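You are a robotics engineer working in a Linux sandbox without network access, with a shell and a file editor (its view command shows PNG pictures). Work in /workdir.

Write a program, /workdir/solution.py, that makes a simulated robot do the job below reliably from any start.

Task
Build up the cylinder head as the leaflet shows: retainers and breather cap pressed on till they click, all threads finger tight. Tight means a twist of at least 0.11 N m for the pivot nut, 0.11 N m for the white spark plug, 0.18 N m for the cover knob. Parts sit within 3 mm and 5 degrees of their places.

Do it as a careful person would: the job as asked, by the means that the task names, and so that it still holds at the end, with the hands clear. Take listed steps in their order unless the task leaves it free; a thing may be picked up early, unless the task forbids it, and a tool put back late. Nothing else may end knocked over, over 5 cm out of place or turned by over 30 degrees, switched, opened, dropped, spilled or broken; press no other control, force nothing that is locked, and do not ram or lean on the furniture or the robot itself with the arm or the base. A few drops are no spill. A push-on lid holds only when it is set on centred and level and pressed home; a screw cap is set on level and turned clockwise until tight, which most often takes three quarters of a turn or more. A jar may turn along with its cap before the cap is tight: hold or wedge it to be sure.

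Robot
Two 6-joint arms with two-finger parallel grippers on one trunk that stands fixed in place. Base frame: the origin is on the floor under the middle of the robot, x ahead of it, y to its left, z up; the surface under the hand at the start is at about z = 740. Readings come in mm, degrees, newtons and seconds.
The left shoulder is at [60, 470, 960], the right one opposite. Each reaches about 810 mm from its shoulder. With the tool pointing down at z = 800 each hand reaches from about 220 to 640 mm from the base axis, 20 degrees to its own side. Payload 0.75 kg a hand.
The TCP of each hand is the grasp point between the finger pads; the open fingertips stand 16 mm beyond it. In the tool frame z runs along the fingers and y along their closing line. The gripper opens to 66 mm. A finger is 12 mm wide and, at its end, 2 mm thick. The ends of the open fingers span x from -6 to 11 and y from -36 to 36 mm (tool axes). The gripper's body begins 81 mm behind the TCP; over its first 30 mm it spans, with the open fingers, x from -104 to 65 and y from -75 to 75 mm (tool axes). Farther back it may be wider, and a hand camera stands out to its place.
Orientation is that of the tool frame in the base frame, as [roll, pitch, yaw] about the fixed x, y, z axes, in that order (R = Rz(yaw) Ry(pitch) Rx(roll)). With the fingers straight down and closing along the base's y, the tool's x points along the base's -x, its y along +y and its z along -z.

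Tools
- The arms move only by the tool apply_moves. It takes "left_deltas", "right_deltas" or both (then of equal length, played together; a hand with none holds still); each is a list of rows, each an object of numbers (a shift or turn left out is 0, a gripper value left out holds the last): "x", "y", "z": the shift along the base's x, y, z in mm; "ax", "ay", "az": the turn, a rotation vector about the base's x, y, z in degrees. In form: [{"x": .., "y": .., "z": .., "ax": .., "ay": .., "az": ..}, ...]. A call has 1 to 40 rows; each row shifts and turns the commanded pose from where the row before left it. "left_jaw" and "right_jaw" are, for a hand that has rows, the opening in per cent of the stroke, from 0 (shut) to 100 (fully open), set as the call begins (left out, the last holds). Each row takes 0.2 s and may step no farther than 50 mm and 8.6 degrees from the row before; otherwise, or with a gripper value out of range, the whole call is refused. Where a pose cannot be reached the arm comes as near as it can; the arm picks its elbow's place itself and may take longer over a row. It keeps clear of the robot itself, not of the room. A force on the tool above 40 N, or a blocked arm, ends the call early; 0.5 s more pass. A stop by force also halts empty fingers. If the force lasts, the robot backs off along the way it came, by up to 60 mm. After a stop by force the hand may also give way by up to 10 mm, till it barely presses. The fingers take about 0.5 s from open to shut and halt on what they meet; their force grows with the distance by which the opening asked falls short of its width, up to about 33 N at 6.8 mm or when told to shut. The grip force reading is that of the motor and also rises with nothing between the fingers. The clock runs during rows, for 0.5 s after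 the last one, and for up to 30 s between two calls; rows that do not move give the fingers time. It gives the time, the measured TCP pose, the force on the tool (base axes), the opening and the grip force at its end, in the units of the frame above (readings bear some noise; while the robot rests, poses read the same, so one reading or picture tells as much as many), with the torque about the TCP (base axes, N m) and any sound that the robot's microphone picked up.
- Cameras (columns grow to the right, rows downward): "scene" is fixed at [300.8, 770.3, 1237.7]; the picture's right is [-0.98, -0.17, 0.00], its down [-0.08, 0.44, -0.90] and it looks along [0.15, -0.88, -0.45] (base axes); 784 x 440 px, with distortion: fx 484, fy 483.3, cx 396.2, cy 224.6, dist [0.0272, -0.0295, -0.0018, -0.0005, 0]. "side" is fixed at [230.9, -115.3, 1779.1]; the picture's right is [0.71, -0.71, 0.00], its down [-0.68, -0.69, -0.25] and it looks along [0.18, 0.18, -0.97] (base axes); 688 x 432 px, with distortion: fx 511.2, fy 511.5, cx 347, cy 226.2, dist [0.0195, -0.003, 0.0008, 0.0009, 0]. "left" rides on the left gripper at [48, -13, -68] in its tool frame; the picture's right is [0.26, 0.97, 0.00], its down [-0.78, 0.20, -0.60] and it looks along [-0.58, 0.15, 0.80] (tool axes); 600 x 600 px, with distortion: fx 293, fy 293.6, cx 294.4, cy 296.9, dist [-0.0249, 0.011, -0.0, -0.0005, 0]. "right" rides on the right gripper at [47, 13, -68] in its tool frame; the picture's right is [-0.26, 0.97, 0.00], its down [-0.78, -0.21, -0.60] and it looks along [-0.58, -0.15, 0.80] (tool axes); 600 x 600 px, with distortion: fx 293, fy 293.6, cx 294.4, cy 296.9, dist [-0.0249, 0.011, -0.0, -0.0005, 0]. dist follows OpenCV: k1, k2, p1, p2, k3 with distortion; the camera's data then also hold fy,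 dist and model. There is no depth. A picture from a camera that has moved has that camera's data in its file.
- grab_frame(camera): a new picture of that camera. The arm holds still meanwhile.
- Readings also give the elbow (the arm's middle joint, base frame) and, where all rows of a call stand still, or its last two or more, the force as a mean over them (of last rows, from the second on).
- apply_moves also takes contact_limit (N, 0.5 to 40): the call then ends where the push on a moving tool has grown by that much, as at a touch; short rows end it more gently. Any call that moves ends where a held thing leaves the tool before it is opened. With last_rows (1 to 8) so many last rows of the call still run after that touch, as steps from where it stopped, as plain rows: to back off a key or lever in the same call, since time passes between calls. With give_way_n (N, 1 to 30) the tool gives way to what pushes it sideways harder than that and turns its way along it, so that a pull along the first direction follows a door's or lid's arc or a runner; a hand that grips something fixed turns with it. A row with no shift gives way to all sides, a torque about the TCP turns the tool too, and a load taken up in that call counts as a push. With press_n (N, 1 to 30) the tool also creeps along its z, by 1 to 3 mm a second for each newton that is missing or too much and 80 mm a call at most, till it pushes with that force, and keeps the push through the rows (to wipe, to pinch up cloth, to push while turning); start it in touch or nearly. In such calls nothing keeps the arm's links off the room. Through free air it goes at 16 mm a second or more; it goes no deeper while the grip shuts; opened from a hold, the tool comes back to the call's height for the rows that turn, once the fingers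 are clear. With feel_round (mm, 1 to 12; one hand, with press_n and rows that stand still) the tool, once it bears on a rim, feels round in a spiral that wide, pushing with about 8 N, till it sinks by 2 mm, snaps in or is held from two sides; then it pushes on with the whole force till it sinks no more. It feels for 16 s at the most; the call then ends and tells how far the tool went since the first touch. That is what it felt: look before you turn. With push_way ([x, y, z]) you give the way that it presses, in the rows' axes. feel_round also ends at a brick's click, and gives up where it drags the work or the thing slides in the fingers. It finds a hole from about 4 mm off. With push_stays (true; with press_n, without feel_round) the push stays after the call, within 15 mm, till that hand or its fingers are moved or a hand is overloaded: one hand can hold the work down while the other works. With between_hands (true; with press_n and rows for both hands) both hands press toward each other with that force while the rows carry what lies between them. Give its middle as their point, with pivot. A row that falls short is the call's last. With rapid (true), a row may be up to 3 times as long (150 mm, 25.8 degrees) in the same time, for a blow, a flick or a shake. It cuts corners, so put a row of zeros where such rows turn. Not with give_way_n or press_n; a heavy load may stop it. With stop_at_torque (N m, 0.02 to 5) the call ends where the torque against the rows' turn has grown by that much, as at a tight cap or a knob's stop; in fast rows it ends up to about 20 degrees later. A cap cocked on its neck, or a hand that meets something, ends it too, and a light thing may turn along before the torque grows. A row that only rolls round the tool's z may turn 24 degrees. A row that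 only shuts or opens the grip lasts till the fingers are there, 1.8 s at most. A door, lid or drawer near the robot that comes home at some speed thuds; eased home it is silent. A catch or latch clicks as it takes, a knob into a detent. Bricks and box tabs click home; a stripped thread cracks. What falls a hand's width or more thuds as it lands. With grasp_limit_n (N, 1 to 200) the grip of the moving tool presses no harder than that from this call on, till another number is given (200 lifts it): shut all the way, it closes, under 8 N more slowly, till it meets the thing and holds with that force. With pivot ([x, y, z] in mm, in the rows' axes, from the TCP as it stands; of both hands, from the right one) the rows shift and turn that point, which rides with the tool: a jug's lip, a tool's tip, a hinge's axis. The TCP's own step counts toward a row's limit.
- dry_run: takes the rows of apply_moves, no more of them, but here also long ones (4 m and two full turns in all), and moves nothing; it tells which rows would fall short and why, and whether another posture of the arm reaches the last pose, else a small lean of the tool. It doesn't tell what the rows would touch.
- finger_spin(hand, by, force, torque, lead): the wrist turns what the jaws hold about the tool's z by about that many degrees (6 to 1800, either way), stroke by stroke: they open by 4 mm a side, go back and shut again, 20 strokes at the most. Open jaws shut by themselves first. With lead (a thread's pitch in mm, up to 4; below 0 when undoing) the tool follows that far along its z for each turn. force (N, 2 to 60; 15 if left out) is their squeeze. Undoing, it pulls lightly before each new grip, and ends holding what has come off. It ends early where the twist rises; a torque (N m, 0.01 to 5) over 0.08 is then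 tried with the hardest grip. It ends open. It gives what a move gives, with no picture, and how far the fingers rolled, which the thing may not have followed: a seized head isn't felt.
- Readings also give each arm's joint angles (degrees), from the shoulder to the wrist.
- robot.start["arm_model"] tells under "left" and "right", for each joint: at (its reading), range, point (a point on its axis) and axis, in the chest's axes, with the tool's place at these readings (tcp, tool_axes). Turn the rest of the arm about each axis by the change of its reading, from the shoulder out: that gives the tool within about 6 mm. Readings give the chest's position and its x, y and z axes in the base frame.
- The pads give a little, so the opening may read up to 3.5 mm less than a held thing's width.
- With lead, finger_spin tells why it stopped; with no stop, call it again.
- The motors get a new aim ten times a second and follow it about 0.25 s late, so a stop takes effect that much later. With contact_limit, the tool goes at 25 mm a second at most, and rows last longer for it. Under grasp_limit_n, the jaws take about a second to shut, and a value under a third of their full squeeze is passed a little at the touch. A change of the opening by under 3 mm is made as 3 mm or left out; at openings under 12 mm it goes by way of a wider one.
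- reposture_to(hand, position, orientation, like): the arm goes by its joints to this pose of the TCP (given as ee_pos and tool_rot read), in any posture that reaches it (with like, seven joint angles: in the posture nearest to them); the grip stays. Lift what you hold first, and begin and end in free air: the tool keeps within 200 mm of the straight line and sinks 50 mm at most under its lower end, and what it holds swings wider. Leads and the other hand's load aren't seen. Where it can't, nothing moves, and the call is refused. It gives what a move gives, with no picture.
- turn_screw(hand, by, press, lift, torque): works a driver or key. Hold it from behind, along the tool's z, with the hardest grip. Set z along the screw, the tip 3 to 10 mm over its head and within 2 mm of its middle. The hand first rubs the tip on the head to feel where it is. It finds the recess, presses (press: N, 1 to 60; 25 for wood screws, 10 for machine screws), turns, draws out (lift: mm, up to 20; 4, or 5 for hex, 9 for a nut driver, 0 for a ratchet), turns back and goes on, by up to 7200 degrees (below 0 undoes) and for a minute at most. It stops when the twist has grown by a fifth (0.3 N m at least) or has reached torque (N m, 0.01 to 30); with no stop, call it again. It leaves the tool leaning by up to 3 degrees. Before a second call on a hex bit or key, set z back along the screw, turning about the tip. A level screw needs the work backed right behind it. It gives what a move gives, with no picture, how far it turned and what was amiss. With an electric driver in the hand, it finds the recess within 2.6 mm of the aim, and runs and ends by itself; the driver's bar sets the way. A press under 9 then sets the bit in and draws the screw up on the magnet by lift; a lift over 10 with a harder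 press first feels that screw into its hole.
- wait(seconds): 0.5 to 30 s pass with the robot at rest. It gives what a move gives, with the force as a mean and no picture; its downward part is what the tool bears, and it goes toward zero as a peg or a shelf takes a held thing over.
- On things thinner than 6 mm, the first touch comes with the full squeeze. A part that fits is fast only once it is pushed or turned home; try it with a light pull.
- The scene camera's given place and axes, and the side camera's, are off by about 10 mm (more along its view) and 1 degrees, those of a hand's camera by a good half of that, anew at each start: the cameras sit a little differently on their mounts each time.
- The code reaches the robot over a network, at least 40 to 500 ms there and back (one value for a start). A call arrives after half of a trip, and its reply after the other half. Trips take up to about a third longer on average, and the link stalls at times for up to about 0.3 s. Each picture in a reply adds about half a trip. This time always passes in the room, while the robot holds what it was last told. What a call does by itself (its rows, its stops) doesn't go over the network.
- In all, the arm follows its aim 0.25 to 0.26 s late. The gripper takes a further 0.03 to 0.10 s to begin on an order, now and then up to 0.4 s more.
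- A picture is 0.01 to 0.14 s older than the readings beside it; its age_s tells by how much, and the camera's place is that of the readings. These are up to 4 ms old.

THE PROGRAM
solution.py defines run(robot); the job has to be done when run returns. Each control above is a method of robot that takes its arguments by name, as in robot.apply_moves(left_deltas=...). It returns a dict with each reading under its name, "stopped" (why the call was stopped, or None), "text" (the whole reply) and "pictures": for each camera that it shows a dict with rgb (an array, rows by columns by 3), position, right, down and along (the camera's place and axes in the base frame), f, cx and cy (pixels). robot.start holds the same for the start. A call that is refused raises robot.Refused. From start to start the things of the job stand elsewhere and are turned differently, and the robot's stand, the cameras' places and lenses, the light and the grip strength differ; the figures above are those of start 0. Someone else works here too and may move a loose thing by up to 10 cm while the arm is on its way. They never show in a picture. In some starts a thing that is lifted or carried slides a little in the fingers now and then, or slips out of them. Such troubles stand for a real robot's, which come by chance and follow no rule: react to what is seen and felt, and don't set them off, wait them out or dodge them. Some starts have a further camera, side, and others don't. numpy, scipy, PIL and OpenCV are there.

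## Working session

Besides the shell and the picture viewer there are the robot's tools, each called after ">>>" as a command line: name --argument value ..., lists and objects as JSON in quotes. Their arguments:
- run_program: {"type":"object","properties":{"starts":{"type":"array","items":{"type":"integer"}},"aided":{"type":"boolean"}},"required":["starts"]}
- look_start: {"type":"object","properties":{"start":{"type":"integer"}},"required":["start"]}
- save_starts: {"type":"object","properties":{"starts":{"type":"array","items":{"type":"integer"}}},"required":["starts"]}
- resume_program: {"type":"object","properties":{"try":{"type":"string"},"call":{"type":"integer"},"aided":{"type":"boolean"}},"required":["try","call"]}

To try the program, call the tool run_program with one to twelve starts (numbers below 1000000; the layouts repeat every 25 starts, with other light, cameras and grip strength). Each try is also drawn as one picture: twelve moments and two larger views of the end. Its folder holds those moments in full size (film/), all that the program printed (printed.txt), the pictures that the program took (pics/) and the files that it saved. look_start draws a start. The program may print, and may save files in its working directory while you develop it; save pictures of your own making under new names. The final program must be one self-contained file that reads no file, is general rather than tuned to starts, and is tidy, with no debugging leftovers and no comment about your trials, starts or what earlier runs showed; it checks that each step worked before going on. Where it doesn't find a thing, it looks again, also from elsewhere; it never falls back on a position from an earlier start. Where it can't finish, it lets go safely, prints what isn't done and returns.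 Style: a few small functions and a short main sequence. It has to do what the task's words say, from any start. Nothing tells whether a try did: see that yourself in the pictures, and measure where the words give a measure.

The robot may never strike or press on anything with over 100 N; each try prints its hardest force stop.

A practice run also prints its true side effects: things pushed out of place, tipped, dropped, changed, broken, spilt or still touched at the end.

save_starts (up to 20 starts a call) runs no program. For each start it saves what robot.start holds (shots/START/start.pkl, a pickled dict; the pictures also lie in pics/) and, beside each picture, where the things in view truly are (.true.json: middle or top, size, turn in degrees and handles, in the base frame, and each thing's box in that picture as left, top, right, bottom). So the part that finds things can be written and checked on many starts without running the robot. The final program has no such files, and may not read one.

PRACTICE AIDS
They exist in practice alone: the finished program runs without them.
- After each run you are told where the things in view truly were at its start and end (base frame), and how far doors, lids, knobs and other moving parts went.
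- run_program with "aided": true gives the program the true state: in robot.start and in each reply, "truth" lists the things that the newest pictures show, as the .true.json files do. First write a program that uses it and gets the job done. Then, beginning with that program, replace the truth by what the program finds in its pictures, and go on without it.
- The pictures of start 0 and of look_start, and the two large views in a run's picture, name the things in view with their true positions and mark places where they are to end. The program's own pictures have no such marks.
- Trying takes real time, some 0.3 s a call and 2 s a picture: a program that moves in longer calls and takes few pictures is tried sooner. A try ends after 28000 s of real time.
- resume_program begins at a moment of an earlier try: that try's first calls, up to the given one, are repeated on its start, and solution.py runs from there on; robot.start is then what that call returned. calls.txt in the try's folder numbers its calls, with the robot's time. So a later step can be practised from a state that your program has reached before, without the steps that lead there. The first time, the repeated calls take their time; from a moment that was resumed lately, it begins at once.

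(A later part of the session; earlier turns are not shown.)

```bash
cd /workdir; cat src/parts.py src/find.py
```

```text
from kin import *

# ---------------------------------------------------------------- the parts
# A part's frame has its origin in the middle of its underside.

UPRIGHT, FLIPPED, LYING, ON_EDGE = (turn(degrees * X) for degrees in (0, 180, 90, -90))
Grip = namedtuple("Grip", "frame width fee")


@dataclass(eq=False)
class Kind:
    name: str
    pieces: list            # corners and colour of each convex piece
    rims: list
    rests: list             # the ways it may come to lie
    grips: list
    clear: float            # heights over its place: clear of all on the head,
    entry: float            # about to enter,
    loose: float = 0        # resting loosely,
    drops: tuple = (0,)     # and how far above that it may be let go
    lean: float = 54        # of the hand, at the most, when it goes in
    topple: float = 0       # tilt from which it falls back to rest
    turns: int = 24         # how often in a full turn it looks the same
    reversible: bool = False
    weight: float = 0       # height of its centre of mass over its middle
    click: tuple = None     # height of its top and the fingers' gap, for pressing it on
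    thread: tuple = None    # pitch, and height and width of where the fingers turn it

    def __post_init__(self):
        solids, self.tints = [corners for corners, _ in self.pieces], np.array([tint for _, tint in self.pieces])
        low, high = np.vstack(solids).min(0), np.vstack(solids).max(0)
        self.middle, self.size, self.breadth = (low + high) / 2, norm(high - low), min(high - low)
        self.shape = Shape(solids, self.rims, step=1 + (self.size > 120))
        self.sketch = Shape(solids, self.rims, step=min(self.size, 2.5 * self.breadth + 15) / 12)
        corners = self.shape.corners[ConvexHull(self.shape.corners).vertices]
        self.hull = np.vstack([self.sketch.skin[:, :3], corners[::1 + (self.turns > 6)]])
        self.long = X if self.turns < 3 else Z

    def alike(self, frame):
        """The poses that can't be told from this one."""
        ends = [frame, frame @ about(self.middle, 180 * X)][:1 + self.reversible]
        return np.array([end @ pose(rotation=turn(360 * k / self.turns * Z)) for end in ends for k in range(self.turns)])


def hexagon(across, bottom, top):
    return post(across / 3 ** 0.5, bottom, top, sides=6)


def lathe(*profile):
    return np.vstack([ring(radius, z) for radius, z in profile])


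def bore(radius, top):
    return [ring(radius, top), ring(radius, 0)[::-1]]


def band(outer, inner, top):
    """A flat loop as convex pieces."""
    pairs = zip(outer, inner, np.roll(outer, 1, 0), np.roll(inner, 1, 0))
    return [prism(np.array(corners), top) for corners in pairs]


def grips(middle, width, headings=(0,), roll=0, fee=0):
    """The fingers close along the y of a grip's frame."""
    return [Grip(pose(middle, turn(roll * X) @ turn(heading * Z)), width, fee) for heading in headings]


SPRING = Kind("valve spring", [(post(9.5, 0, 21), BLUE)], bore(7.5, 21), [UPRIGHT, LYING],
              grips((0, 0, 15), 19) + grips((0, 0, 10.5), 21, roll=90, fee=12), clear=35, entry=35, topple=24, reversible=True)
RETAINER = Kind("spring retainer", [(post(10.2, 0, 6.7), BLACK)], bore(4.1, 6.7), [UPRIGHT, LYING],
                grips((0, 0, 6.3), 20), clear=12, entry=12, loose=1, topple=44, reversible=True, click=(7.5, 12.5))
ROD = Kind("push rod", [(lathe((1, 0), (2.6, 0.8), (3.5, 2.5), (3.5, 91.5), (2.6, 93.2), (1, 94)), STEEL)], [], [LYING],
           grips((0, 0, 85), 6.5), clear=62, entry=62, lean=72, reversible=True)
ROCKER = Kind("rocker arm", [(prism(np.vstack([ring(5.4, 0, (-21.8, 0)), ring(7.7, 0, (23.5, 0))]), 10), STEEL),
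                             (prism(np.vstack([ring(8.5, 0), ring(5, 0, (-12, 0), 4), ring(5, 0, (12, 0), 4)]), 10), STEEL),
                             (lathe((5.5, 10), (4.1, 12.2), (1.5, 13.3)) + 24 * X, STEEL)],
              [*bore(4.5, 10), ring(5.6, 10, (24, 0))], [UPRIGHT, LYING, ON_EDGE],
              grips((2, 0, 6.5), 16.4, (0, 180)) + grips((4, 0, 5), 10, (0, 180), roll=90)
              + grips((-19, 0, 6), 11.4, (0, 180), fee=8) + grips((21, 0, 6), 15.2, (0, 180), fee=8), clear=23, entry=23, topple=46, turns=1)
NUT = Kind("pivot nut", [(hexagon(13.6, 1.2, 12.6), YELLOW), (post(8.3, 0, 1.2), YELLOW)], bore(4.3, 12.6), [UPRIGHT, FLIPPED, LYING],
           grips((0, 0, 8.5), 13.5) + grips((0, 0, 7), 15.7, (30,), fee=8), clear=13.5, entry=13.5, loose=8, topple=22, turns=6,
           thread=(1.25, 8.8, 13.5))
PLUG = Kind("spark plug", [(post(6.7, 1, 17.5), STEEL), (post(9.2, 17.5, 25.4), STEEL), (hexagon(20.9, 25.4, 35.3), STEEL),
                           (lathe((6, 35.3), (5.4, 69.5)), WHITE), (post(2, 69.5, 77), STEEL)], [], [turn(95 * X)],
            grips((0, 0, 44), 11.5, (0, 15, 30, 45)) + grips((0, 0, 60), 11, (0, 15, 30, 45), fee=6) + grips((0, 0, 10), 13.2, (0, 15, 30, 45), fee=6),
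            clear=20, entry=20, loose=3.6, lean=100, turns=6, weight=-10, thread=(1.25, 31, 21))
GASKET = Kind("gasket", [(piece, CORK) for piece in band(plate((98, 94), 18, 0), plate((80, 76), 9, 0), 4)], [], [UPRIGHT],
              [grip for x in (-27, -14, 0, 14, 27) for grip in grips((x, 42.5, 6.3), 9, (0, 180))] + grips((44.5, 0, 6.3), 9, (90, 270)),
              clear=58, entry=18, drops=(7, 11, 16), turns=2)
COVER = Kind("rocker cover", [(prism(plate((87, 82.2), 11.7, 3), 53.5), RED), (prism(plate((98, 94), 17.6, 0), 3), RED),
                              (prism(plate((65, 35.5), 8.5, 53.5, (6.5, 0)), 65), RED)],
             [ring(3.2, 65), ring(4.6, 65, (28, 0))], [UPRIGHT], grips((0, 0, 60.5), 35, (0, 180)), clear=54, entry=7, turns=1)
KNOB = Kind("cover knob", [(post(13.3, 65, 76), BLACK), (post(6, 59.5, 65), STEEL), (post(2.6, 0, 59.5), STEEL)], [], [turn(82 * X)],
            grips((0, 0, 69.5), 26) + grips((0, 0, 48), 5.2, fee=6), clear=62, entry=62, loose=6, lean=100, weight=12, thread=(1.0, 70, 26))
CAP = Kind("breather cap", [(lathe((8.8, 9.3), (8.8, 21.3), (6.6, 24)), YELLOW), (lathe((3.3, 0), (4.2, 1.5), (4.2, 9.3)), STEEL)], [],
           [LYING], grips((0, 0, 16), 17.5) + grips((0, 0, 12), 24, roll=90, fee=12), clear=12, entry=12, loose=0.8, lean=100, weight=4, click=(24, 0))


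@dataclass(eq=False)
class Part:
    kind: Kind
    goal: np.ndarray
    pose: np.ndarray = None     # None while it isn't known
    last_seen: np.ndarray = None
    perched: bool = False       # in a holder or on the head, not lying on the ground
    placed: bool = False
    done: bool = False

    def solids(self):
        return [] if self.pose is None else moved(self.kind.shape.solids, self.pose)

    def bodies(self):
        return [] if self.pose is None else [apply(self.pose, corners) for corners in self.kind.shape.bodies]

    def middle(self):
        return apply(self.pose, self.kind.middle)

    def lose(self):
        self.last_seen = self.last_seen if self.pose is None else self.middle()
        self.pose, self.perched, self.placed = None, False, False


def parts_list():
    """In the leaflet's order."""
    pairs = [(SPRING, -4, 96), (RETAINER, -4, 118.5), (ROD, 42, 38), (ROCKER, 18, 128.5), (NUT, 18, 138.6)]
    singles = [(PLUG, -54.2, 81.4), (GASKET, 18, 98), (COVER, 18, 102), (KNOB, 18, 110), (CAP, 46, 157.7)]
    parts = [Part(kind, pose((x, y, z))) for kind, x, z in pairs for y in SIDES]
    for part, y in zip((part for part in parts if part.kind is ROD), (150, 200)):
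        part.pose, part.perched = pose((80.3, y, 0)), True
    return parts + [Part(kind, pose((x, 0, z))) for kind, x, z in singles]
from parts import *

# ---------------------------------------------------------------- finding things

BOARD_COLOUR = np.float32([0.5, 0.72, 0.637])
SHEET = pose((0, 0, -BOARD_THICK), np.c_[-Y, (0.5, 0, 0.866), (-0.866, 0, 0.5)])
SHEET_REDS = np.vstack([ring(9, 0, (-36, 66), 8), ring(8, 0, (83, 147), 8), ring(16, 0, (121, 55), 12)])
SHEET_EDGES = Shape([prism(plate((420, 300), 0, -2, (0, 152)), 0)], [plate((69, 67), 0, 0, (121, 48))], step=4)
STAND = np.vstack([apply(SHEET, SHEET_EDGES.corners), plate((1, 440), 0, -BOARD_THICK, (190, 0))])


def depth_map(picture, solids):
    """For each pixel its ray, and how deep in the picture that meets one of the solids."""
    height, width = picture.rgb.shape[:2]
    grid = np.float32(np.mgrid[1.5:width:4, 1.5:height:4].T)
    matrix = np.vstack([np.c_[np.diag(picture.focal), picture.centre], Z])
    flat = cv2.undistortPoints(grid.reshape(-1, 1, 2), matrix, picture.dist)[:, 0]
    rays = np.c_[flat, np.ones(len(flat))] @ picture.pose[:3, :3].T
    depth = np.min([entry(solid, picture.pose[:3, 3], rays) for solid in solids] + [np.full(len(rays), 3000)], 0)
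    return (cv2.resize(np.float32(a).reshape(*grid.shape[:2], -1), (width, height)) for a in (rays, depth))


def ground(picture, rays):
    """Masks of the pixels that should show bare board and bare table."""
    eye = picture.pose[:3, 3]
    reach = [(eye[2] - z) / np.maximum(-rays[..., 2], 1e-3) for z in (0, -BOARD_THICK)]
    top, low = ((np.abs(eye[:2] + rays[..., :2] * t[..., None] - BOARD_MIDDLE) - np.divide(BOARD_SIZE, 2)).max(2) for t in reach)
    free = cv2.erode(np.uint8(picture.depth > reach[0] - 1), np.ones((3, 3))) > 0
    return free & (top < -1), free & (top > 1) & (low > 1) & (low < 170) & (eye[0] + rays[..., 0] * reach[1] > -215)


def log_colour(picture, board):
    """Colour in logarithms, balanced on the board's green."""
    rgb = cv2.GaussianBlur(np.float32(picture.rgb), (0, 0), 1) + 4
    green = rgb[..., 1] > 1.2 * rgb[..., 0]
    green &= board if (green & board).sum() > 500 else green
    return np.log(rgb * BOARD_COLOUR / (np.median(rgb[green], 0) if green.any() else 150 * BOARD_COLOUR))


def study(picture, solids):
    """Note, for each pixel, how far off the known things are and how much it looks like each of the parts' colours."""
    rays, picture.depth = depth_map(picture, solids + picture.fingers)
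    board, table = ground(picture, rays)
    colour = log_colour(picture, board)
    red, blue = colour[..., 0] - colour[..., 1], colour[..., 2] - colour[..., 1]
    odd = colour - board[..., None] * np.log(BOARD_COLOUR)
    off_hue = np.hypot(odd[..., 0] - odd[..., 1], odd[..., 2] - odd[..., 1])
    bare, light = board | table, 0
    for blur, spread in ((75, 1.0), (37, 0.3), (25, 0.15)):
        weight = np.float32(bare * np.exp(-(off_hue / 0.12) ** 2 - ((odd[..., 1] - light) / spread) ** 2))
        total, count = (cv2.blur(cv2.blur(a, (blur, blur)), (blur, blur)) for a in (weight * odd[..., 1], weight))
        light = (total + 0.01 * light) / (count + 0.01)
    shade = colour[..., 1] - light
    glare = board & (unit(rays)[..., 2] < -0.93) & (np.hypot(red, blue) < 0.17) & (shade < 0.25)
    maps = [cv2.dilate((blue - 0.17) / 0.1, np.ones((3, 3))), np.minimum((-blue - 0.3) / 0.12, (0.27 - red) / 0.07),
            np.min([(red - 0.19) / 0.06, (0.45 - red) / 0.06, (-blue - 0.18) / 0.08], 0), (red - 0.42) / 0.2,
            np.where(glare & (shade > -0.75), 0.4, bare * np.minimum((-shade - 0.65) / 0.25, (0.28 - np.abs(red - 0.03)) / 0.08)),
            bare * np.minimum((shade - np.where(board, -0.2, 0.03)) / 0.1, (0.22 - np.hypot(red, blue)) / 0.08)]
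    unusual = np.maximum(off_hue / 0.12, np.abs(odd[..., 1] - light) / 0.17) - 1
    maps.append(bare * np.maximum(np.minimum(unusual, -np.max(maps[YELLOW:BLACK], 0)), -0.6))
    picture.tints = np.clip(maps, -1, 1).astype(np.float16)
    picture.tints[:WHITE, picture.rgb.min(2) > 235] = 0


def hide(picture, solids):
    """Take what these solids cover out of a studied picture."""
    _, depth = depth_map(picture, solids)
    covered = cv2.dilate(np.uint8(depth < picture.depth), np.ones((3, 3))) > 0
    picture.depth = np.minimum(picture.depth, depth)
    picture.tints[:, covered] = np.minimum(picture.tints[:, covered], 0)


def spot(picture, points):
    """Pixels of points in the camera's frame, their rows and columns, and whether nothing known hides them."""
    uv = picture.pixels(points)
    u, v = (np.clip(np.rint(uv[..., k]).astype(int), 0, picture.rgb.shape[1 - k] - 1) for k in (0, 1))
    inside = (np.abs(uv[..., 0] - u) < 1) & (np.abs(uv[..., 1] - v) < 1) & (points[..., 2] > 15)
    return uv, v, u, inside & (points[..., 2] < picture.depth[v, u] + 4)


def find_leaflet(pictures):
    """The pose of the leaflet's foot, from its red drawings; None where they don't show."""
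    frames = np.array([pose((x, y, 0), turn(yaw * Z)) for x in range(140, 271, 10) for y in range(-200, 201, 10) for yaw in range(-18, 19, 3)])
    score = 0
    for picture in pictures:
        _, v, u, seen = spot(picture, apply_each(inv(picture.pose) @ frames @ SHEET, SHEET_REDS))
        score = score + (seen * np.float32(picture.tints[RED, v, u])).mean(1)

    def place(x):
        return frames[score.argmax()] @ nudge((8 * x[0], 8 * x[1], 0, 0, 0, 3 * x[2]))

    x, _, _ = fit([(p, SHEET_EDGES) for p in pictures], lambda x: [inv(p.pose) @ place(x) @ SHEET for p in pictures], np.zeros(3), (14, 8, 4))
    return place(x) if score.max() > 0.4 else None


def resting(kind, places, turns):
    """Poses with the part's middle over each place, set down on what is there, and by how much each would rock."""
    frames = np.tile(np.eye(4), (len(places), 1, 1))
    frames[:, :3, :3] = turns
    frames[:, :3, 3] = np.c_[places, np.zeros(len(places))] - turns @ kind.middle
    points = apply_each(frames, kind.hull)
    gap = points[..., 2] - floor_height(points)
    frames[:, 2, 3] -= gap.min(1)
    gap -= gap.min(1, keepdims=True)
    lever = points[..., :2] - apply_each(frames, kind.middle + [kind.weight * Z])[..., :2]
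    rock = np.max([np.where(lever @ way[:2] > -1, gap, 99).min(1) for way in ring(1, 0, sides=6)], 0)
    return frames, rock


def likeness(picture, kind, frames, blur):
    """For each pose the evidence in a picture, from -1 to 1, and how much of the part would show."""
    views, skin, rows = inv(picture.pose) @ frames, kind.sketch.skin, kind.sketch.rows
    eyes = inv(views)[:, :3, 3]

    def facing(points, normals):
        return eyes @ normals.T - (points * normals).sum(1)

    def mean(values, weights):
        return np.bincount(n, values * weights, len(frames)) / (np.bincount(n, weights, len(frames)) + 1e-9)

    area = facing(skin[:, :3], skin[:, 3:6])
    n, k = np.nonzero(area > 0)
    _, v, u, seen = spot(picture, apply_each(views, skin[:, :3])[n, k])
    colour, shown = (mean(seen * a, area[n, k]) for a in (picture.tints[kind.tints[skin[k, 6].astype(int)], v, u], 1))
    f1, f2 = (facing(rows[:, :3], rows[:, i:i + 3]) > 0 for i in (6, 9))
    n, k = np.nonzero((f1 != f2) | (f1 & (rows[:, 12] != Shape.SMOOTH)))
    points, ways = np.einsum("nij,nkj->kni", views[n, :3, :3], rows[k, :6].reshape(-1, 2, 3))
    uv, _, _, seen = spot(picture, points + views[n, :3, 3])
    miss = picture.misfit(uv, picture.pixels(points + ways + views[n, :3, 3]) - uv)
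    scale = 1.5 + blur * picture.focal[0] / views[n, 2, 3].clip(30)
    return (colour + mean(seen * (1 - 2 * np.minimum(miss / scale, 1)), rows[k, 13])) / 2, shown


def evidence(pictures, kind, frames, blur):
    """Mean likeness over the pictures, in which the nearer count more."""
    total, weight = 0, 0.4
    for picture in pictures:
        near = 150 / np.maximum(norm(frames[:, :3, 3] - picture.pose[:3, 3], axis=1), 120)
        like, shown = likeness(picture, kind, frames, blur)
        total, weight = total + near * like, weight + near * shown
    return total / weight


def sightings(pictures, kind, middle, reach):
    """Places round a middle where, seen from above, the colours lie as the part's would; best first."""
    grid = np.dstack(np.meshgrid(*[np.arange(m - r, m + r + 1, 2.0) for m, r in zip(middle, reach)], indexing="ij"))
    points = np.dstack([grid, floor_height(grid) + min(kind.breadth / 2.5, 30)])
    total, count = 0, 0.4
    for picture in pictures:
        _, v, u, seen = spot(picture, apply(inv(picture.pose), points))
        total, count = total + seen * np.float32(picture.tints[:, v, u]), count + seen
    votes, skin, half, score = np.float32(total / count), kind.shape.skin, int(kind.size / 4) + 1, -1
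    for yaw in range(0, 360, 15):
        cells = np.rint((skin[:, :3] - kind.middle) @ (turn(yaw * Z) @ kind.rests[0])[:2].T / 2).astype(int) + half
        stamps = np.zeros((len(votes), 2 * half + 1, 2 * half + 1), np.float32)
        stamps[kind.tints[skin[:, 6].astype(int)], cells[:, 0], cells[:, 1]] = 1
        score = np.maximum(score, sum(cv2.filter2D(votes[k], -1, stamps[k] / stamps.sum(), borderType=cv2.BORDER_CONSTANT) for k in set(kind.tints)))
    peaks = (score >= cv2.dilate(score, np.ones((9, 9)))) & (score > 0.03)
    found = []
    for place in grid[peaks][np.argsort(-score[peaks])]:
        if all(norm(place - other) > kind.size / 6 + 10 for other in found):
            found.append(place)
    return found


def best_views(pictures, point, count=3):
    def worth(picture):
        points = apply(inv(picture.pose), point + ring(12, 3, sides=8))
        return spot(picture, points)[3].mean() / norm(points[0])

    return [picture for picture in sorted(pictures, key=worth, reverse=True)[:count] if worth(picture) > 0]


def climb(pictures, kind, places, turns, blurs, keep):
    """Random hill climbing from each of these poses, of which fewer go on at each stage."""
    rng = np.random.default_rng(0)
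    for blur, count in zip(blurs, keep):
        tries = max(5, 200 // len(places))
        kin = np.repeat(np.arange(len(places)), tries)
        shake = blur * rng.normal(size=(len(kin), 5)) * rng.choice((0, 0.3, 1), (len(kin), 5))
        shake[::tries] = 0
        places, turns = places[kin] + 0.7 * shake[:, :2], Rotation.from_rotvec(shake[:, 2:] * 3 / kind.size) * turns[kin]
        frames, rock = resting(kind, places, turns.as_matrix())
        usual = np.abs(frames[:, 2, 2] - kind.rests[0][2, 2]) < 0.4
        score = evidence(pictures, kind, frames, blur) - np.minimum(rock / (25 + 10 * blur), 0.12) + 0.04 * usual
        best = score.reshape(-1, tries).argmax(1) + np.arange(0, len(kin), tries)
        best = best[np.argsort(-score[best])[:count]]
        places, turns = places[best], turns[best]
    return score[best[0]], frames[best[0]]


def match(pictures, kind, place):
    """The evidence for the part lying about there, and its likeliest pose."""
    pictures = best_views(pictures, np.r_[place, floor_height(place) + 5])
    leans = (0, 0.35, -0.35) if np.ptp(floor_height(place + ring(kind.size / 2, 0)[:, :2])) else (0,)
    turns = Rotation.from_matrix([turn(yaw * Z) @ turn(np.degrees(lean) * np.cross(Z, rest @ kind.long) + 0) @ rest
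                                  for rest in kind.rests for lean in leans for yaw in range(0, 360, 20)])
    places = np.tile(place, (len(turns), 1))
    score, frame = climb(pictures, kind, places, turns, np.geomspace(2 + kind.size / 25, 1, 6), (40, 24, 12, 6, 3, 1))
    return compare(pictures, kind, frame) if score > -0.1 else (score, frame)


def compare(pictures, kind, frame):
    """The likeliest of a pose and those that look much like it: end for end, or rolled over."""
    if kind in (COVER, GASKET):
        changes = [turn(yaw * Z) for yaw in range(0, 360, 90)]
    else:
        rolls = range(0, 360, 90) if kind.turns < 3 else range(0, 360 // kind.turns, 20)
        changes = [turn(flip * Y) @ turn(roll * kind.long) for flip in (0, 180) for roll in rolls]
    shifts = np.outer(np.array([0, -1, 1]) * min(kind.size / 6, 10), frame[:3, :3] @ kind.long)
    places = np.repeat(apply(frame, kind.middle) + shifts, len(changes), 0)[:, :2]
    turns = Rotation.from_matrix(np.tile(frame[:3, :3] @ changes, (len(shifts), 1, 1)))
    return climb(pictures, kind, places, turns, (2.5, 2, 1.4, 1, 0.6), (12, 6, 3, 2, 1))


def refit(kind, frame, pictures, spread, axes=None, wide=False):
    """A pose near `frame` fitted to the pictures' edges, and the share of them that were found."""
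    axes = pose(apply(frame, kind.middle)) if axes is None else axes
    views, x = [(picture, kind.shape) for picture in pictures], np.zeros(6)

    def at(x):
        return axes @ nudge(x * spread) @ inv(axes) @ frame

    def place(x):
        return [inv(picture.pose) @ at(x) for picture in pictures]

    if wide:
        x = search(views, place, x, np.geomspace(25, 3, 9))
    x, _, share = fit(views, place, x, (8, 5, 3, 2))
    return at(x), share


def track(kind, frame, picture, spread, axes=None):
    """Like refit, for a part that may also have shifted by five times the spread; also tells whether it has."""
    near, far = (refit(kind, frame, [picture], np.multiply(spread, 1 + 4 * wide), axes, wide) for wide in (False, True))
    return (*far, True) if far[1] > max(near[1] + 0.1, 0.5) else (*near, False)


def polish(kind, frame, pictures):
    """Fit a resting part closely; one that stands on flat ground is set dead level."""
    middle, axis = apply(frame, kind.middle), frame[:3, 2]
    up = Z * np.sign(axis[2])
    level = angle(axis, up) < 14 and (kind is GASKET or not np.ptp(floor_height(apply(frame, kind.hull))))
    if level:
        frame = about(middle, unit(np.cross(axis, up)) * angle(axis, up)) @ frame
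        frame = resting(kind, middle[None, :2], frame[None, :3, :3])[0][0]
    frame, share = refit(kind, frame, pictures, (2, 2, 0.5, 0.05, 0.05, 8) if level else (2, 2, 1, 4, 4, 5))
    if kind.turns > 6 and not level:
        frame = frame @ pose(rotation=turn(bearing(frame[2, :2]) * Z))
    return frame, share


def overlap(a, b):
    """Whether two (kind, pose) take up the same room."""
    return any((depth_outside(moved(k1.shape.solids, f1), apply(f2, k2.sketch.skin[:, :3])) < 2).mean() > 0.25
               for (k1, f1), (k2, f2) in ((a, b), (b, a)))


def allot(leads, wanted):
    """Of the (evidence, kind, pose) leads those that fit together best, at most as many of each kind as are wanted."""
    if not leads:
        return []
    rows = [[lead[1] is kind for lead in leads] for kind in wanted]
    clashes = [np.isin(np.arange(len(leads)), pair) for pair in itertools.combinations(range(len(leads)), 2)
               if overlap(leads[pair[0]][1:], leads[pair[1]][1:])]
    limits = LinearConstraint(np.array(rows + clashes, float), 0, [*wanted.values()] + [1] * len(clashes))
    worth = [score * kind.size ** 0.25 for score, kind, _ in leads]
    chosen = milp(-np.array(worth), constraints=limits, integrality=1, bounds=(0, 1)).x > 0.5
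    return sorted(itertools.compress(leads, chosen), key=lambda lead: -lead[0])


class Scene:
    """What stands where, as far as it is known."""

    GROUPS = [COVER], [GASKET], [SPRING, NUT, CAP], [KNOB, PLUG, ROCKER, RETAINER, ROD]
    LOOKALIKES = {NUT: CAP, RETAINER: KNOB}

    def __init__(self, deck):
        self.fixtures, self.parts, self.refuted = fixtures(), parts_list(), []
        self.deck, self.stand, self.leaflet_found = deck, STAND * (1, 1.6, 1) + 170 * X, False
        self.furniture = [faces(corners) for corners in (TABLE, TUB, deck)]

    @property
    def leaflet(self):
        return faces(self.stand)

    def relief(self, *but):
        bodies = [body for part in self.parts if part not in but for body in part.bodies()]
        return Relief([*self.fixtures.bodies, TUB, self.deck, self.stand, *bodies])

    def part_solids(self, *but):
        return [solid for part in self.parts if part not in but for solid in part.solids()]

    def obstacles(self, *but):
        return [*self.fixtures.solids, *self.furniture, self.leaflet, *self.part_solids(*but)]

    def screen(self, picture, part):
        """Note in a picture all that may hide this part."""
        picture.blind = moved(picture.fingers + self.obstacles(part), inv(picture.pose))

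    def place_leaflet(self, pictures):
        for picture in pictures:
            picture.blind = moved(picture.fingers + self.fixtures.solids, inv(picture.pose))
            study(picture, self.fixtures.solids + self.furniture)
        found = find_leaflet(pictures)
        if found is not None:
            self.stand, self.leaflet_found = apply(found, STAND), True

    def leads(self, kind, pictures, places, least):
        """Evidence, kind and pose for each place at which such a part may lie."""
        for place in places:
            score, frame = match(pictures, kind, place)
            doubts = sum(other is kind and norm(apply(frame, kind.middle) - where) < 15 for other, where in self.refuted)
            doubts += self.leaflet_found and depth_outside([self.leaflet], apply(frame, kind.hull)).min() < -7
            if score > least:
                yield score * 0.3 ** doubts, kind, frame

    def locate(self, parts, pictures, middle=(20, 0), reach=(240, 450), hints=(), least=0.02):
        """Look for these parts in the pictures; one that isn't there is left without a pose."""
        for part in parts:
            part.lose()
        for picture in pictures:
            study(picture, [*self.fixtures.solids, *self.furniture, self.leaflet])
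            hide(picture, self.part_solids())
            self.screen(picture, None)
        for group in self.GROUPS:
            wanted, leads = Counter(part.kind for part in parts if part.kind in group), []
            for kind, count in wanted.items():
                places = sightings(pictures, kind, middle, reach)[:2 if hints else 4 + count]
                leads += self.leads(kind, pictures, [*hints, *places], least)
            for score, kind, frame in allot(leads, wanted):
                part = next(part for part in parts if part.kind is kind and part.pose is None)
                part.pose, _ = polish(kind, frame, best_views(pictures, apply(frame, kind.middle)))
                part.score = score  # dev
                for picture in pictures:
                    hide(picture, part.solids())

    def confirm(self, part, picture):
        """Check in a close picture that the part is where it was believed to be, and how it lies."""
        kind, place = part.kind, part.middle()
        if part.perched:
            part.pose, share, _ = track(kind, part.pose, picture, (1, 1, 0.7, 1, 1, 3))
            if share < 0.4:
                part.lose()
        else:
            rivals = {other: other.pose for other in self.parts if other.kind is self.LOOKALIKES.get(kind) and not other.perched}
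            self.locate([part, *rivals], [picture], place[:2], [20 + kind.size / 2] * 2, [place[:2]], least=0.12)
            for other, former in rivals.items():
                other.pose = other.pose if part.pose is None and other.pose is not None else former
        if part.pose is None:
            self.refuted.append((kind, place))
        return part.pose is not None
```

```bash
cd /workdir; cat src/arm.py src/plan.py
```

```text
from find import *

# ---------------------------------------------------------------- moving and looking

SLACK = np.array([0.22, 0.6, 0.42, 0.08, 0.05, 0.17])
STIFFNESS = np.array([43, 265, 227, 10, 37, 10])
JOG = np.array([0, 0, 0, 0, 0, 3])  # a brief roll makes the arm take up the smallest of steps
PAD = np.array([3.5, 0, 10])


class Setback(Exception):
    """A step went otherwise than planned."""


def sag(q):
    return np.array([0, -norm(forward(q)[:2, 3]) / 445, -0.6 * np.sin(np.radians(q[1] + q[2])), 0, 0, 0])


def slab(profile, half_width):
    return np.array([(x, y, z) for x, z in profile for y in (-half_width, half_width)], float)


HOUSING = Shape([slab([(-19, -81), (19, -81), (-19, -106), (19, -106)], 76),
                 slab([(19, -84), (54, -81), (65, -92), (54, -103), (19, -100)], 26),
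                 slab([(-32, -100), (32, -100), (-32, -225), (32, -225)], 32),
                 slab([(-32, -122), (-102, -104), (-120, -132), (-32, -160)], 27)], step=9)
BODY = np.vstack([HOUSING.corners, HOUSING.rows[:, :3], HOUSING.skin[HOUSING.skin[:, 5] > -0.5, :3]])
FINGER_RINGS = np.array([fingers(0, length)[0][4:] for length in (0, 0.15, 0.3, 0.5, 0.75, 1, 1.3, 1.6, 1.9, 2.2)])
FINGER = np.vstack([*FINGER_RINGS, *(FINGER_RINGS + np.roll(FINGER_RINGS, 1, 1)) / 2])


def finger_points(gap):
    """Points all over both fingers, tips first, for one gap or for each of several."""
    one = FINGER + np.multiply.outer(gap, [Y / 2])
    return np.stack([one, one * (1, -1, 1)], -2).reshape(*np.shape(gap), -1, 3)


def away(tool):
    """The steepest way up that passes between the fingers."""
    return unit(Z - tool[2, 1] * tool[:3, 1])


def raised(q, rise):
    """Joints with the wrist that much higher, and drawn in where the reach ends."""
    tool = forward(q)
    wrist = tool[:3, 3] - HAND * tool[:3, 2] + rise * Z
    out = norm(wrist[:2])
    wrist[:2] *= min(out - 0.25 * rise, np.sqrt(max(590 ** 2 - wrist[2] ** 2, 0))) / out
    high = inverse(pose(wrist + HAND * tool[:3, 2], tool[:3, :3]))
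    return np.r_[high[:3], q[3], np.clip(q[4] + (q - high)[1:3].sum() * (abs(q[3]) < 45), *LIMITS[4]), q[5]]


class Arm:
    """One arm and its camera. Poses are in the work frame; `hold` is that of the held part in the tool's."""

    def __init__(self, robot, side):
        self.robot, self.side, start = robot, side, robot.start
        self.shoulder = np.round(np.add(start["chest position"], start["arm_model"][side]["point"][1]))
        self.held, self.parked, self.clicks, self.whim = None, False, 0, np.zeros(6)
        self.read(start)
        self.aim, self.bias, self.command = self.q, np.zeros(6), None
        self.mount = inv(pose(self.shoulder) @ forward(self.q)) @ Picture(start["pictures"][side]).pose

    def set_out(self, work, scene):
        self.scene, self.cal = scene, Calibration(pose(-self.shoulder) @ work, self.mount)
        self.anchor()
        self.look(fit_fingers=True)

    def read(self, reply):
        roll, pitch, yaw = reply[self.side + "_tool_rot"]
        q = inverse(pose(reply[self.side + "_ee_pos"] - self.shoulder, turn(yaw * Z) @ turn(pitch * Y) @ turn(roll * X)))
        told = np.array(reply[self.side + "_joint angles"])[[0, 1, 3, 4, 5, 6]]
        told = told * ((-1, 1, 1, -1, 1, -1) if self.side == "left" else 1)
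        self.q = told if np.abs(q - told).max() > 0.5 else q
        self.gap, self.reply = reply[self.side + "_finger_gap"], reply
        self.clicks += any(sound in str(reply.get("heard")) for sound in ("snap", "click"))

    @property
    def tool(self):
        return self.cal.tool(self.q)

    @property
    def load(self):
        """The pose of the held part."""
        return self.tool @ self.hold

    def joints(self, tools):
        """The readings at which the tool truly has these poses."""
        return inverse(inv(self.cal.base()) @ tools) - self.cal.offset()

    def call(self, name, **arguments):
        try:
            self.read(getattr(self.robot, name)(**arguments))
        except self.robot.Refused as refusal:
            raise Setback(str(refusal)) from None
        return self.reply["stopped"]

    def anchor(self):
        """Moves are relative to a commanded pose that no reading shows; this sets it to a known one."""
        command = forward(self.q + sag(self.q))
        turns = Rotation.from_matrix(command[:3, :3]).as_euler("xyz", degrees=True)
        self.call("reposture_to", hand=self.side, position=list(command[:3, 3] + self.shoulder),
                  orientation=list(turns), like=self.reply[self.side + "_joint angles"])
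        self.aim, self.command = self.q, command

    def move(self, path, pace=1.0, pause=0, rest=1, jaw=None, push=np.zeros(6), learn=0.4, **options):
        """Run through joint targets, leading each joint by its friction's slack, and at last by `push`.

        The share `learn` of what the joints then fall short is put down to sag and not to a touch.
        """
        here, aims = self.q, [self.aim]
        for n, q in enumerate(path):
            q = q + push * (n == len(path) - 1)
            first, last = aims[-1], q + np.sign(q - here) * (np.abs(q - here) > 0.04) * SLACK
            way = inv(forward(first)) @ forward(last)
            count = int(max(norm(way[:3, 3]) / 36, np.abs(last - first).sum() / 14, norm(turn_vector(way)) / 6.5) / pace) + 1
            aims += [first + (last - first) * (k + 1) / count for k in range(count)]
            here = q
        if len(path) and np.abs(aims[-1] - aims[-2]).max() < 2 and learn:
            aims.insert(-1, aims[-1] + JOG)
        poses = [self.command] + [forward(q + sag(q) + self.bias) for q in aims[1:]]
        steps = [np.r_[(b - a)[:3, 3], turn_vector(b @ inv(a))] for a, b in zip(poses, poses[1:])]
        rows = [{}] * pause + [dict(zip(("x", "y", "z", "ax", "ay", "az"), map(float, row))) for row in steps] + [{}] * rest
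        if jaw is not None:
            options[self.side + "_jaw"] = float(np.clip(100 * jaw / STROKE, 0, 100))
        for k in range(0, len(rows), 40):
            if stop := self.call("apply_moves", **{self.side + "_deltas": rows[k:k + 40]}, **options):
                self.aim, self.command = self.q - sag(self.q), forward(self.q)
                raise Setback(stop)
        self.aim, self.command = aims[-1], poses[-1]
        self.bias = np.clip(self.bias + learn * np.clip(here - self.q, -1, 1), -1, 1)

    def grip(self, gap):
        self.move([], rest=3, jaw=gap, learn=0)

    def relax(self):
        """Stop pressing on whatever the hand touches."""
        if (np.abs(self.aim - self.q) - SLACK).max() > 0.3:
            self.move([self.q], learn=0)

    def lean_on(self, force, point):
        """How far each joint must be aimed beyond its place for a point of the tool to push with this force."""
        here = apply(self.tool, point)
        levers = [(apply(self.cal.tool(self.q + np.degrees(1e-3) * e), point) - here) for e in np.eye(6)]
        return np.degrees(np.array(levers) @ force / STIFFNESS)

    def steer(self, goal, point=PAD, leeway=1.0):
        """Joint targets that bring a point of the tool to its place, sparing the large, sticky joints."""
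        def miss(q):
            tool = self.cal.tool(q)
            return np.r_[apply(tool, point) - apply(goal, point), turn_vector(tool @ inv(goal))] / (0.2, 0.2, leeway / 2, 0.6, 0.6, 0.6)

        exact, options = self.through([goal])[0], []
        rate = np.transpose([(miss(exact + 0.1 * e) - miss(exact)) * 10 for e in np.eye(6)])
        for large in itertools.product((False, True), repeat=3):
            free = np.r_[large, True, True, True]
            q = np.where(free, exact, self.q)
            q[free] -= np.linalg.solve(rate[:, free].T @ rate[:, free] + np.eye(free.sum()) / 4, rate[:, free].T @ rate @ (q - exact))
            options.append((norm(rate @ (q - exact)) ** 2 + free @ (5, 2, 8, 0, 0, 0), q))
        return min(options, key=lambda option: option[0])[1]

    def through(self, tools):
        path = self.joints(np.array(tools))
        if not allowed(path).all() or np.abs(np.diff(path, axis=0)).max(initial=0) > 90:
            raise Setback("a pose is out of reach")
        return path

    def line(self, goal):
        """Joint targets along the straight way to a pose."""
        start = self.tool
        shift, spin = (goal - start)[:3, 3], turn_vector(goal @ inv(start))
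        count = int(max(norm(shift) / 20, norm(spin) / 6)) + 1
        return self.through([pose(start[:3, 3] + t * shift, turn(t * spin) @ start[:3, :3]) for t in np.arange(1, count + 1) / count])

    def rise(self, height, way=Z):
        """Straight up, making sure that the hand does get there."""
        goal = lifted(self.tool, height, way)
        for _ in range(3):
            self.move(self.line(goal) if allowed(self.joints(goal)) else [raised(self.q, height)], learn=0)
            if (goal - self.tool)[2, 3] < 8:
                return
        raise Setback("the hand does not come free")

    def travel(self, goal, jaw=None):
        """Go to joint angles by the lowest way that keeps clear of the room."""
        points = np.vstack([BODY, finger_points(round(self.gap)), finger_points(round(jaw or self.gap))])
        if self.held:
            points = np.vstack([points, apply(self.hold, self.held.kind.hull)])
        solids = self.scene.obstacles(self.held)

        def room(q):
            return depth_outside(solids, apply(self.cal.tool(q), points)).min()

        if room(self.q) < 5:
            self.rise(40)
        need = max(1, min(22, room(self.q) - 3, room(goal) - 3))
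        for up, down in sorted(itertools.product((0, 40, 80, 130, 190, 260), repeat=2), key=sum):
            path = [raised(self.q, up)] * (up > 0) + [raised(goal, down)] * (down > 0) + [goal]
            legs = zip([self.q] + path, path)
            if all(room(a + t * (b - a)) > need for a, b in legs for t in np.linspace(0, 1, int(np.abs(b - a).max() / 2) + 2)):
                return self.move(path, jaw=jaw, rest=2, learn=0.2)
        raise Setback("there is no free way")

    def park(self):
        self.travel(np.array([-10 * np.sign(self.shoulder[1]), -25, 125, 0, 70, 0]))
        self.parked = True

    def snap(self):
        picture = Picture(self.robot.grab_frame(camera=self.side)["pictures"][self.side])
        q = inverse(pose(-self.shoulder) @ picture.pose @ inv(self.mount))
        if np.abs(q - self.q).max() < 2:
            self.q = q
        self.cal.travel(self.q)
        return picture

    def look(self, part=None, fit_fingers=False):
        """A picture for seeing that part; its pose is fitted to the fixtures in it."""
        picture, cal = self.snap(), self.cal
        if fit_fingers:
            cal.learn(picture, finger_outline(self.gap), lambda s: inv(cal.seat(s)), 0.82)
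        hand = [faces(finger) for finger in fingers(self.gap, 2.2, 0.5)]
        load = moved(self.held.kind.shape.solids, self.hold) if self.held else []
        others = moved(self.scene.part_solids(self.held), inv(self.tool))
        picture.blind = moved(hand + load + others, inv(cal.seat()))
        cal.loosen(0.1)
        picture.share = cal.learn(picture, self.scene.fixtures, lambda s: inv(cal.tool(self.q, s) @ cal.seat(s)))
        if picture.share is not None and picture.share < 0.5:
            before = cal.spread
            cal.loosen(8)
            picture.share = cal.learn(picture, self.scene.fixtures, lambda s: inv(cal.tool(self.q, s) @ cal.seat(s)), 0.72)
            cal.spread = cal.spread if picture.share > 0.72 else before
        picture.pose, picture.fingers = self.tool @ cal.seat(), moved(hand, self.tool)
        self.scene.screen(picture, part)
        note("look", self, picture, part)  # dev
        return picture
from arm import *

# ---------------------------------------------------------------- choosing grips

HOVER, STEEPEST = 50, 56
# The tool's pose in the part's frame as the fingers come, and when they have squared the part up.
Grasp = namedtuple("Grasp", "tool hold width gap fee")
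Ends = namedtuple("Ends", "poses fees lift lean final")     # where a part may be let go
Plan = namedtuple("Plan", "cost arm start grasp ends", defaults=(np.inf, None, None, None, None))


def leaning(frame, lean, spot=PAD):
    """The tool pointing down a frame's z, with a spot of it at the origin; a positive lean lowers the camera."""
    return frame @ pose(rotation=turn(-lean * Y) @ DOWN) @ pose(-spot)


def spun(frame, count=24):
    """A pose turned step by step clockwise round its z."""
    return np.array([frame @ pose(rotation=turn(-360 * k / count * Z)) for k in range(count)])


@cache
def grasps(kind, askew=False):
    """The ways to take a part in which both fingers bite, and touch it only where they should; as one Grasp of arrays."""
    leans = np.array([leaning(np.eye(4), lean, PAD + back * Z) for back in (0, 2.2, 4.5) for lean in range(-180, 180, 9)])
    skews = itertools.product((0, 10, -10, 20, -20), [0], (0, 14, -14, 28, -28)[:5 if kind.turns < 3 else 1])
    found = []
    for skew, grip in itertools.product(list(skews)[:None if askew else 1], kind.grips):
        tools, holds = grip.frame @ pose(rotation=turn(skew)) @ leans, grip.frame @ leans
        pads = [[(x, side * (grip.width / 2 - 3), z) for x in (0, 3.5, 7) for z in (13.8, 11)] for side in (1, -1)]
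        bite = np.max([depth_outside(kind.shape.solids, apply_each(tools, np.array(pad))).min(1) for pad in pads], 0)
        room = depth_outside(kind.shape.solids, apply_each(holds, finger_points(grip.width + 3))).min(1)
        for k, opening in itertools.product(np.flatnonzero((bite < 0.3) & (room > -0.8)), (12, 7)):
            fee = grip.fee + k // 40 + (skew[0] / 4) ** 2 + (skew[2] / 7) ** 2
            found.append((tools[k], holds[k], grip.width, min(grip.width + opening, STROKE), fee))
    return Grasp(*map(np.array, zip(*found)))


def strain(arm, tools, lift=HOVER, lean=STEEPEST):
    """How awkward each pose is for the arm, which must be able to rise from it and may lean that far."""
    costs, tilt = np.full(len(tools), np.inf), angle(tools[:, :3, 2], -Z)
    k = np.flatnonzero((tilt < lean + 0.5) & (norm(tools[:, :3, 3] - HAND * tools[:, :3, 2] - arm.cal.base()[:3, 3], axis=1) < 620))
    if len(k):
        q, high = arm.joints(np.vstack([tools[k], lifted(tools[k], lift)])).reshape(2, -1, 6)
        free = allowed(q, 5) & allowed(high, 3) & (np.abs(q - high).max(1) < 50)
        k, q, elbow = k[free], q[free], np.minimum(q, high + 6)[free, 2]
        overhead = angle(tools[k, :3, :3] @ (PAD - arm.mount[:3, 3]), -Z)
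        costs[k] = (np.maximum(50 - elbow, 0) / 12) ** 2 + (q[:, 3] / 70) ** 2 + (26 / q[:, 4]) ** 4 + (q[:, 5] / 130) ** 4
        costs[k] += (tilt[k] / 22) ** 2 + 3 * np.exp(-(overhead / 15) ** 2) + np.abs(q - arm.q).sum(1) / 150 + 6 * np.sin(q @ arm.whim) ** 2
    return costs


def cramp(relief, tools, gaps):
    """How near the hand comes to things on its way down to each of these poses."""
    points, ways = apply_each(tools, finger_points(gaps)), unit(Z - tools[:, 2, 1:2] * tools[:, :3, 1])[:, None]
    body, touch = relief.room(apply_each(tools, BODY)), relief.room(points)
    finger = np.min([relief.room(points + height * ways) for height in (6, 15, 40)], 0)
    cost = 40 / body.clip(1) ** 1.4 + 8 / finger.clip(0.5) + 20 * (0.4 - touch).clip(0)
    return np.where((body >= 3) & (touch >= -1.5) & (finger >= 0) & (points[..., 2] > floor_height(points)).all(1), cost, np.inf)


def cheapest(arm, relief, tools, gap, fees=0, lift=HOVER, lean=STEEPEST, limit=np.inf):
    """The cost and the number of the best of these poses of the tool, if that is under the limit."""
    costs, best = fees + strain(arm, tools, lift, lean), (limit, None)
    for batch in np.array_split(np.argsort(costs), range(20, len(costs), 200)):
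        batch = batch[costs[batch] + 1.5 < best[0]]
        if not len(batch):
            break
        best = min(best, *zip(costs[batch] + cramp(relief, tools[batch], gap), batch), key=lambda found: found[0])
    return best if best[1] is not None else (np.inf, None)


def giving(arm, relief, ends, hold, width, limit=np.inf):
    return cheapest(arm, relief, ends.poses @ hold, width + 5, ends.fees, ends.lift, ends.lean, limit)


def taking(arm, relief, part, grasp):
    """For each grasp its cost, and the one of the part's like poses in which it goes best."""
    starts = part.kind.alike(part.pose)
    tools = (starts[:, None] @ grasp.tool).reshape(-1, 4, 4)
    costs = strain(arm, tools) + np.tile(grasp.fee, len(starts))
    open_ = np.flatnonzero(costs < np.inf)
    for batch in np.array_split(open_, len(open_) // 300 + 1) if len(open_) else ():
        costs[batch] += cramp(relief, tools[batch], grasp.gap[batch % len(grasp.gap)])
    costs = costs.reshape(len(starts), -1)
    return costs.min(0), starts[costs.argmin(0)]


def goal_ends(part):
    """The poses from which a part settles into its place."""
    kind = part.kind
    seats = spun(part.goal, 24 if kind.turns > 2 else kind.turns)
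    poses = np.vstack([lifted(seats, kind.loose + drop) for drop in kind.drops])
    fees = np.repeat(np.subtract(kind.drops, kind.drops[0]), len(seats)) * 2.0
    return Ends(poses, fees, kind.clear + 15 - kind.loose - kind.drops[0], kind.lean, True)


def free_spots(arms, relief, kind):
    """A few bare spots of the board: those that suit both arms, and those that suit each."""
    spots = np.mgrid[-160:101:10, -335:336:10, 0:1].reshape(3, -1).T * 1.0
    taken = relief.tops[1].reshape(relief.SIZE) > 0.5
    room = cv2.distanceTransform(np.uint8(~taken), cv2.DIST_L2, 5)[tuple(relief.cells(spots).T)] * relief.CELL
    free = (room > kind.breadth / 2 + 20) & (np.abs(spots[:, :2] - BOARD_MIDDLE) < np.divide(BOARD_SIZE, 2) - 15 - kind.size / 6).all(1)
    spots, crowding = spots[free, :2], np.maximum(kind.size / 2 + 35 - room[free], 0)
    reach = [np.abs(norm(spots - arm.cal.base()[:2, 3], axis=1) - 430) + 2 * crowding for arm in arms]
    chosen = []
    for cost, count in zip([np.max(reach, 0), *reach], (4, 6, 8)):
        for spot in spots[np.argsort(cost)]:
            if len(chosen) < count and all(norm(spot - other) > 50 for other in chosen):
                chosen.append(spot)
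    return chosen


def aside_ends(arms, scene, part):
    """The poses in which a part may be set aside, each with the cost of bringing it from there to its place."""
    kind, relief, goal = part.kind, scene.relief(part), goal_ends(part)
    rests = [rest for rest in kind.rests if angle(rest[:, 2], Z) < 130 and (rest is kind.rests[0] or angle(part.pose[:3, 2], Z) > 55)]
    stands = [(spot, turn(yaw * Z), rest) for spot in free_spots(arms, relief, kind) for yaw in range(0, 360, 30) for rest in rests]
    stands = [(spot, yaw, rest) for spot, yaw, rest in stands
              if relief.room(apply_each(lifted(resting(kind, spot[None], (yaw @ rest)[None])[0], 9), kind.hull)) >= 4.5]
    if not stands:
        raise Setback("there is no free spot on the board")
    spots, yaws, rests = map(np.array, zip(*stands))

    def poses(tilt):
        frames = resting(kind, spots, yaws @ turn(tilt * X) @ rests)[0]
        return (frames[:, None] @ kind.alike(np.eye(4))).reshape(-1, 4, 4)

    settled, onward, plain = poses(0), 100 + angle(rests[:, :, 2], Z), grasps(kind)
    for arm, (_, hold, width, gap, fee) in itertools.product(arms, list(zip(*plain))[::2]):
        cost = fee + giving(arm, relief, goal, hold, width)[0]
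        if cost < np.inf:
            tools = settled @ hold
            low = apply_each(tools, np.vstack([finger_points(gap)[:8], HOUSING.corners - 5 * Z]))[..., 2].min(1) < 0.3
            onward = np.minimum(onward, cost + np.where(low, np.inf, strain(arm, tools)).reshape(len(spots), -1).min(1))
    tilts = np.unique(np.array([-1, -0.5, 0, 0.5, 1]) * kind.topple)
    fees = [np.repeat(onward, len(settled) // len(spots)) + abs(tilt) / 4 for tilt in tilts]
    return Ends(np.vstack([poses(tilt) for tilt in tilts]), np.concatenate(fees) + 14, 45, STEEPEST, False)


def transfer(arms, scene, part, ends, grasp, best=Plan()):
    """The best plan for taking the part to one of the ends."""
    before, after = scene.relief(), scene.relief(part)
    for arm in arms:
        (costs, starts), tried = taking(arm, before, part, grasp), set()
        for k in np.argsort(costs):
            if costs[k] + ends.fees.min() + 1.5 >= best.cost or len(tried) > 150:
                break
            if grasp.hold[k].tobytes() not in tried:
                tried.add(grasp.hold[k].tobytes())
                cost = costs[k] + giving(arm, after, ends, grasp.hold[k], grasp.width[k], best.cost - costs[k])[0]
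                best = Plan(cost, arm, starts[k], Grasp(*[column[k] for column in grasp]), ends) if cost < best.cost else best
    return best


def choose(arms, scene, part):
    """Straight to its place if that goes well, or else by way of a spot on the board."""
    plan = transfer(arms, scene, part, goal_ends(part), grasps(part.kind))
    if plan.cost > 32:
        plan = transfer(arms, scene, part, goal_ends(part), grasps(part.kind, True), plan)
        with suppress(Setback):
            plan = transfer(arms, scene, part, aside_ends(arms, scene, part), grasps(part.kind, True), plan)
    if plan.arm is None:
        raise Setback("no hand can take the " + part.kind.name)
    return plan


def approach(arms, relief, tools, gap, fees=0):
    """The better arm for these poses of the tool, and its best one."""
    cost, k, arm = min(((*cheapest(arm, relief, tools, gap, fees, lift=40), arm) for arm in arms), key=lambda found: found[0])
    return (arm, tools[k]) if cost < np.inf else (None, None)


def vantage(arms, scene, point, distance):
    """An arm and a pose from which its camera has a good view of a point, past the fingers."""
    spot = apply(arms[0].mount, distance * unit((0, -0.36, 1))) * (1, 0, 1)
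    tools = np.vstack([leaning(spun(pose(point), 18), lean, spot) for lean in (0, 12, 24, 36)])
    eyes = apply_each(tools, arms[0].mount[None, :3, 3])[:, 0]
    hidden = np.any([behind(solid, point + 12 * Z, eyes) for solid in scene.obstacles()], 0)
    return approach(arms, scene.relief(), tools, STROKE, 20 * hidden)


def stroke(arms, scene, part):
    """An arm, and poses of its tool in the part's frame that turn it clockwise as far as goes well."""
    (_, height, width), relief, options = part.kind.thread, scene.relief(part), [(np.inf, None, None)]
    for arm, lean in itertools.product(arms, range(0, 37, 6)):
        tools = leaning(spun(pose(height * Z)), lean)
        placed = pose(part.goal[:3, 3], part.pose[:3, :3]) @ tools
        costs, q = strain(arm, placed, 40) + cramp(relief, placed, 1.16 * width + 7) + lean / 6, arm.joints(placed)
        for first, count in itertools.product(range(24), (4, 8, 12, 16)):
            span = (first + np.arange(count + 1)) % 24
            if np.abs(np.diff(q[span], axis=0)).max() < 40:
                options.append((costs[span].mean() + 40 / count, arm, tools[span]))
    cost, arm, tools = min(options, key=lambda option: option[0])
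    if arm is None:
        raise Setback("no hand can turn the " + part.kind.name)
    return arm, tools
```

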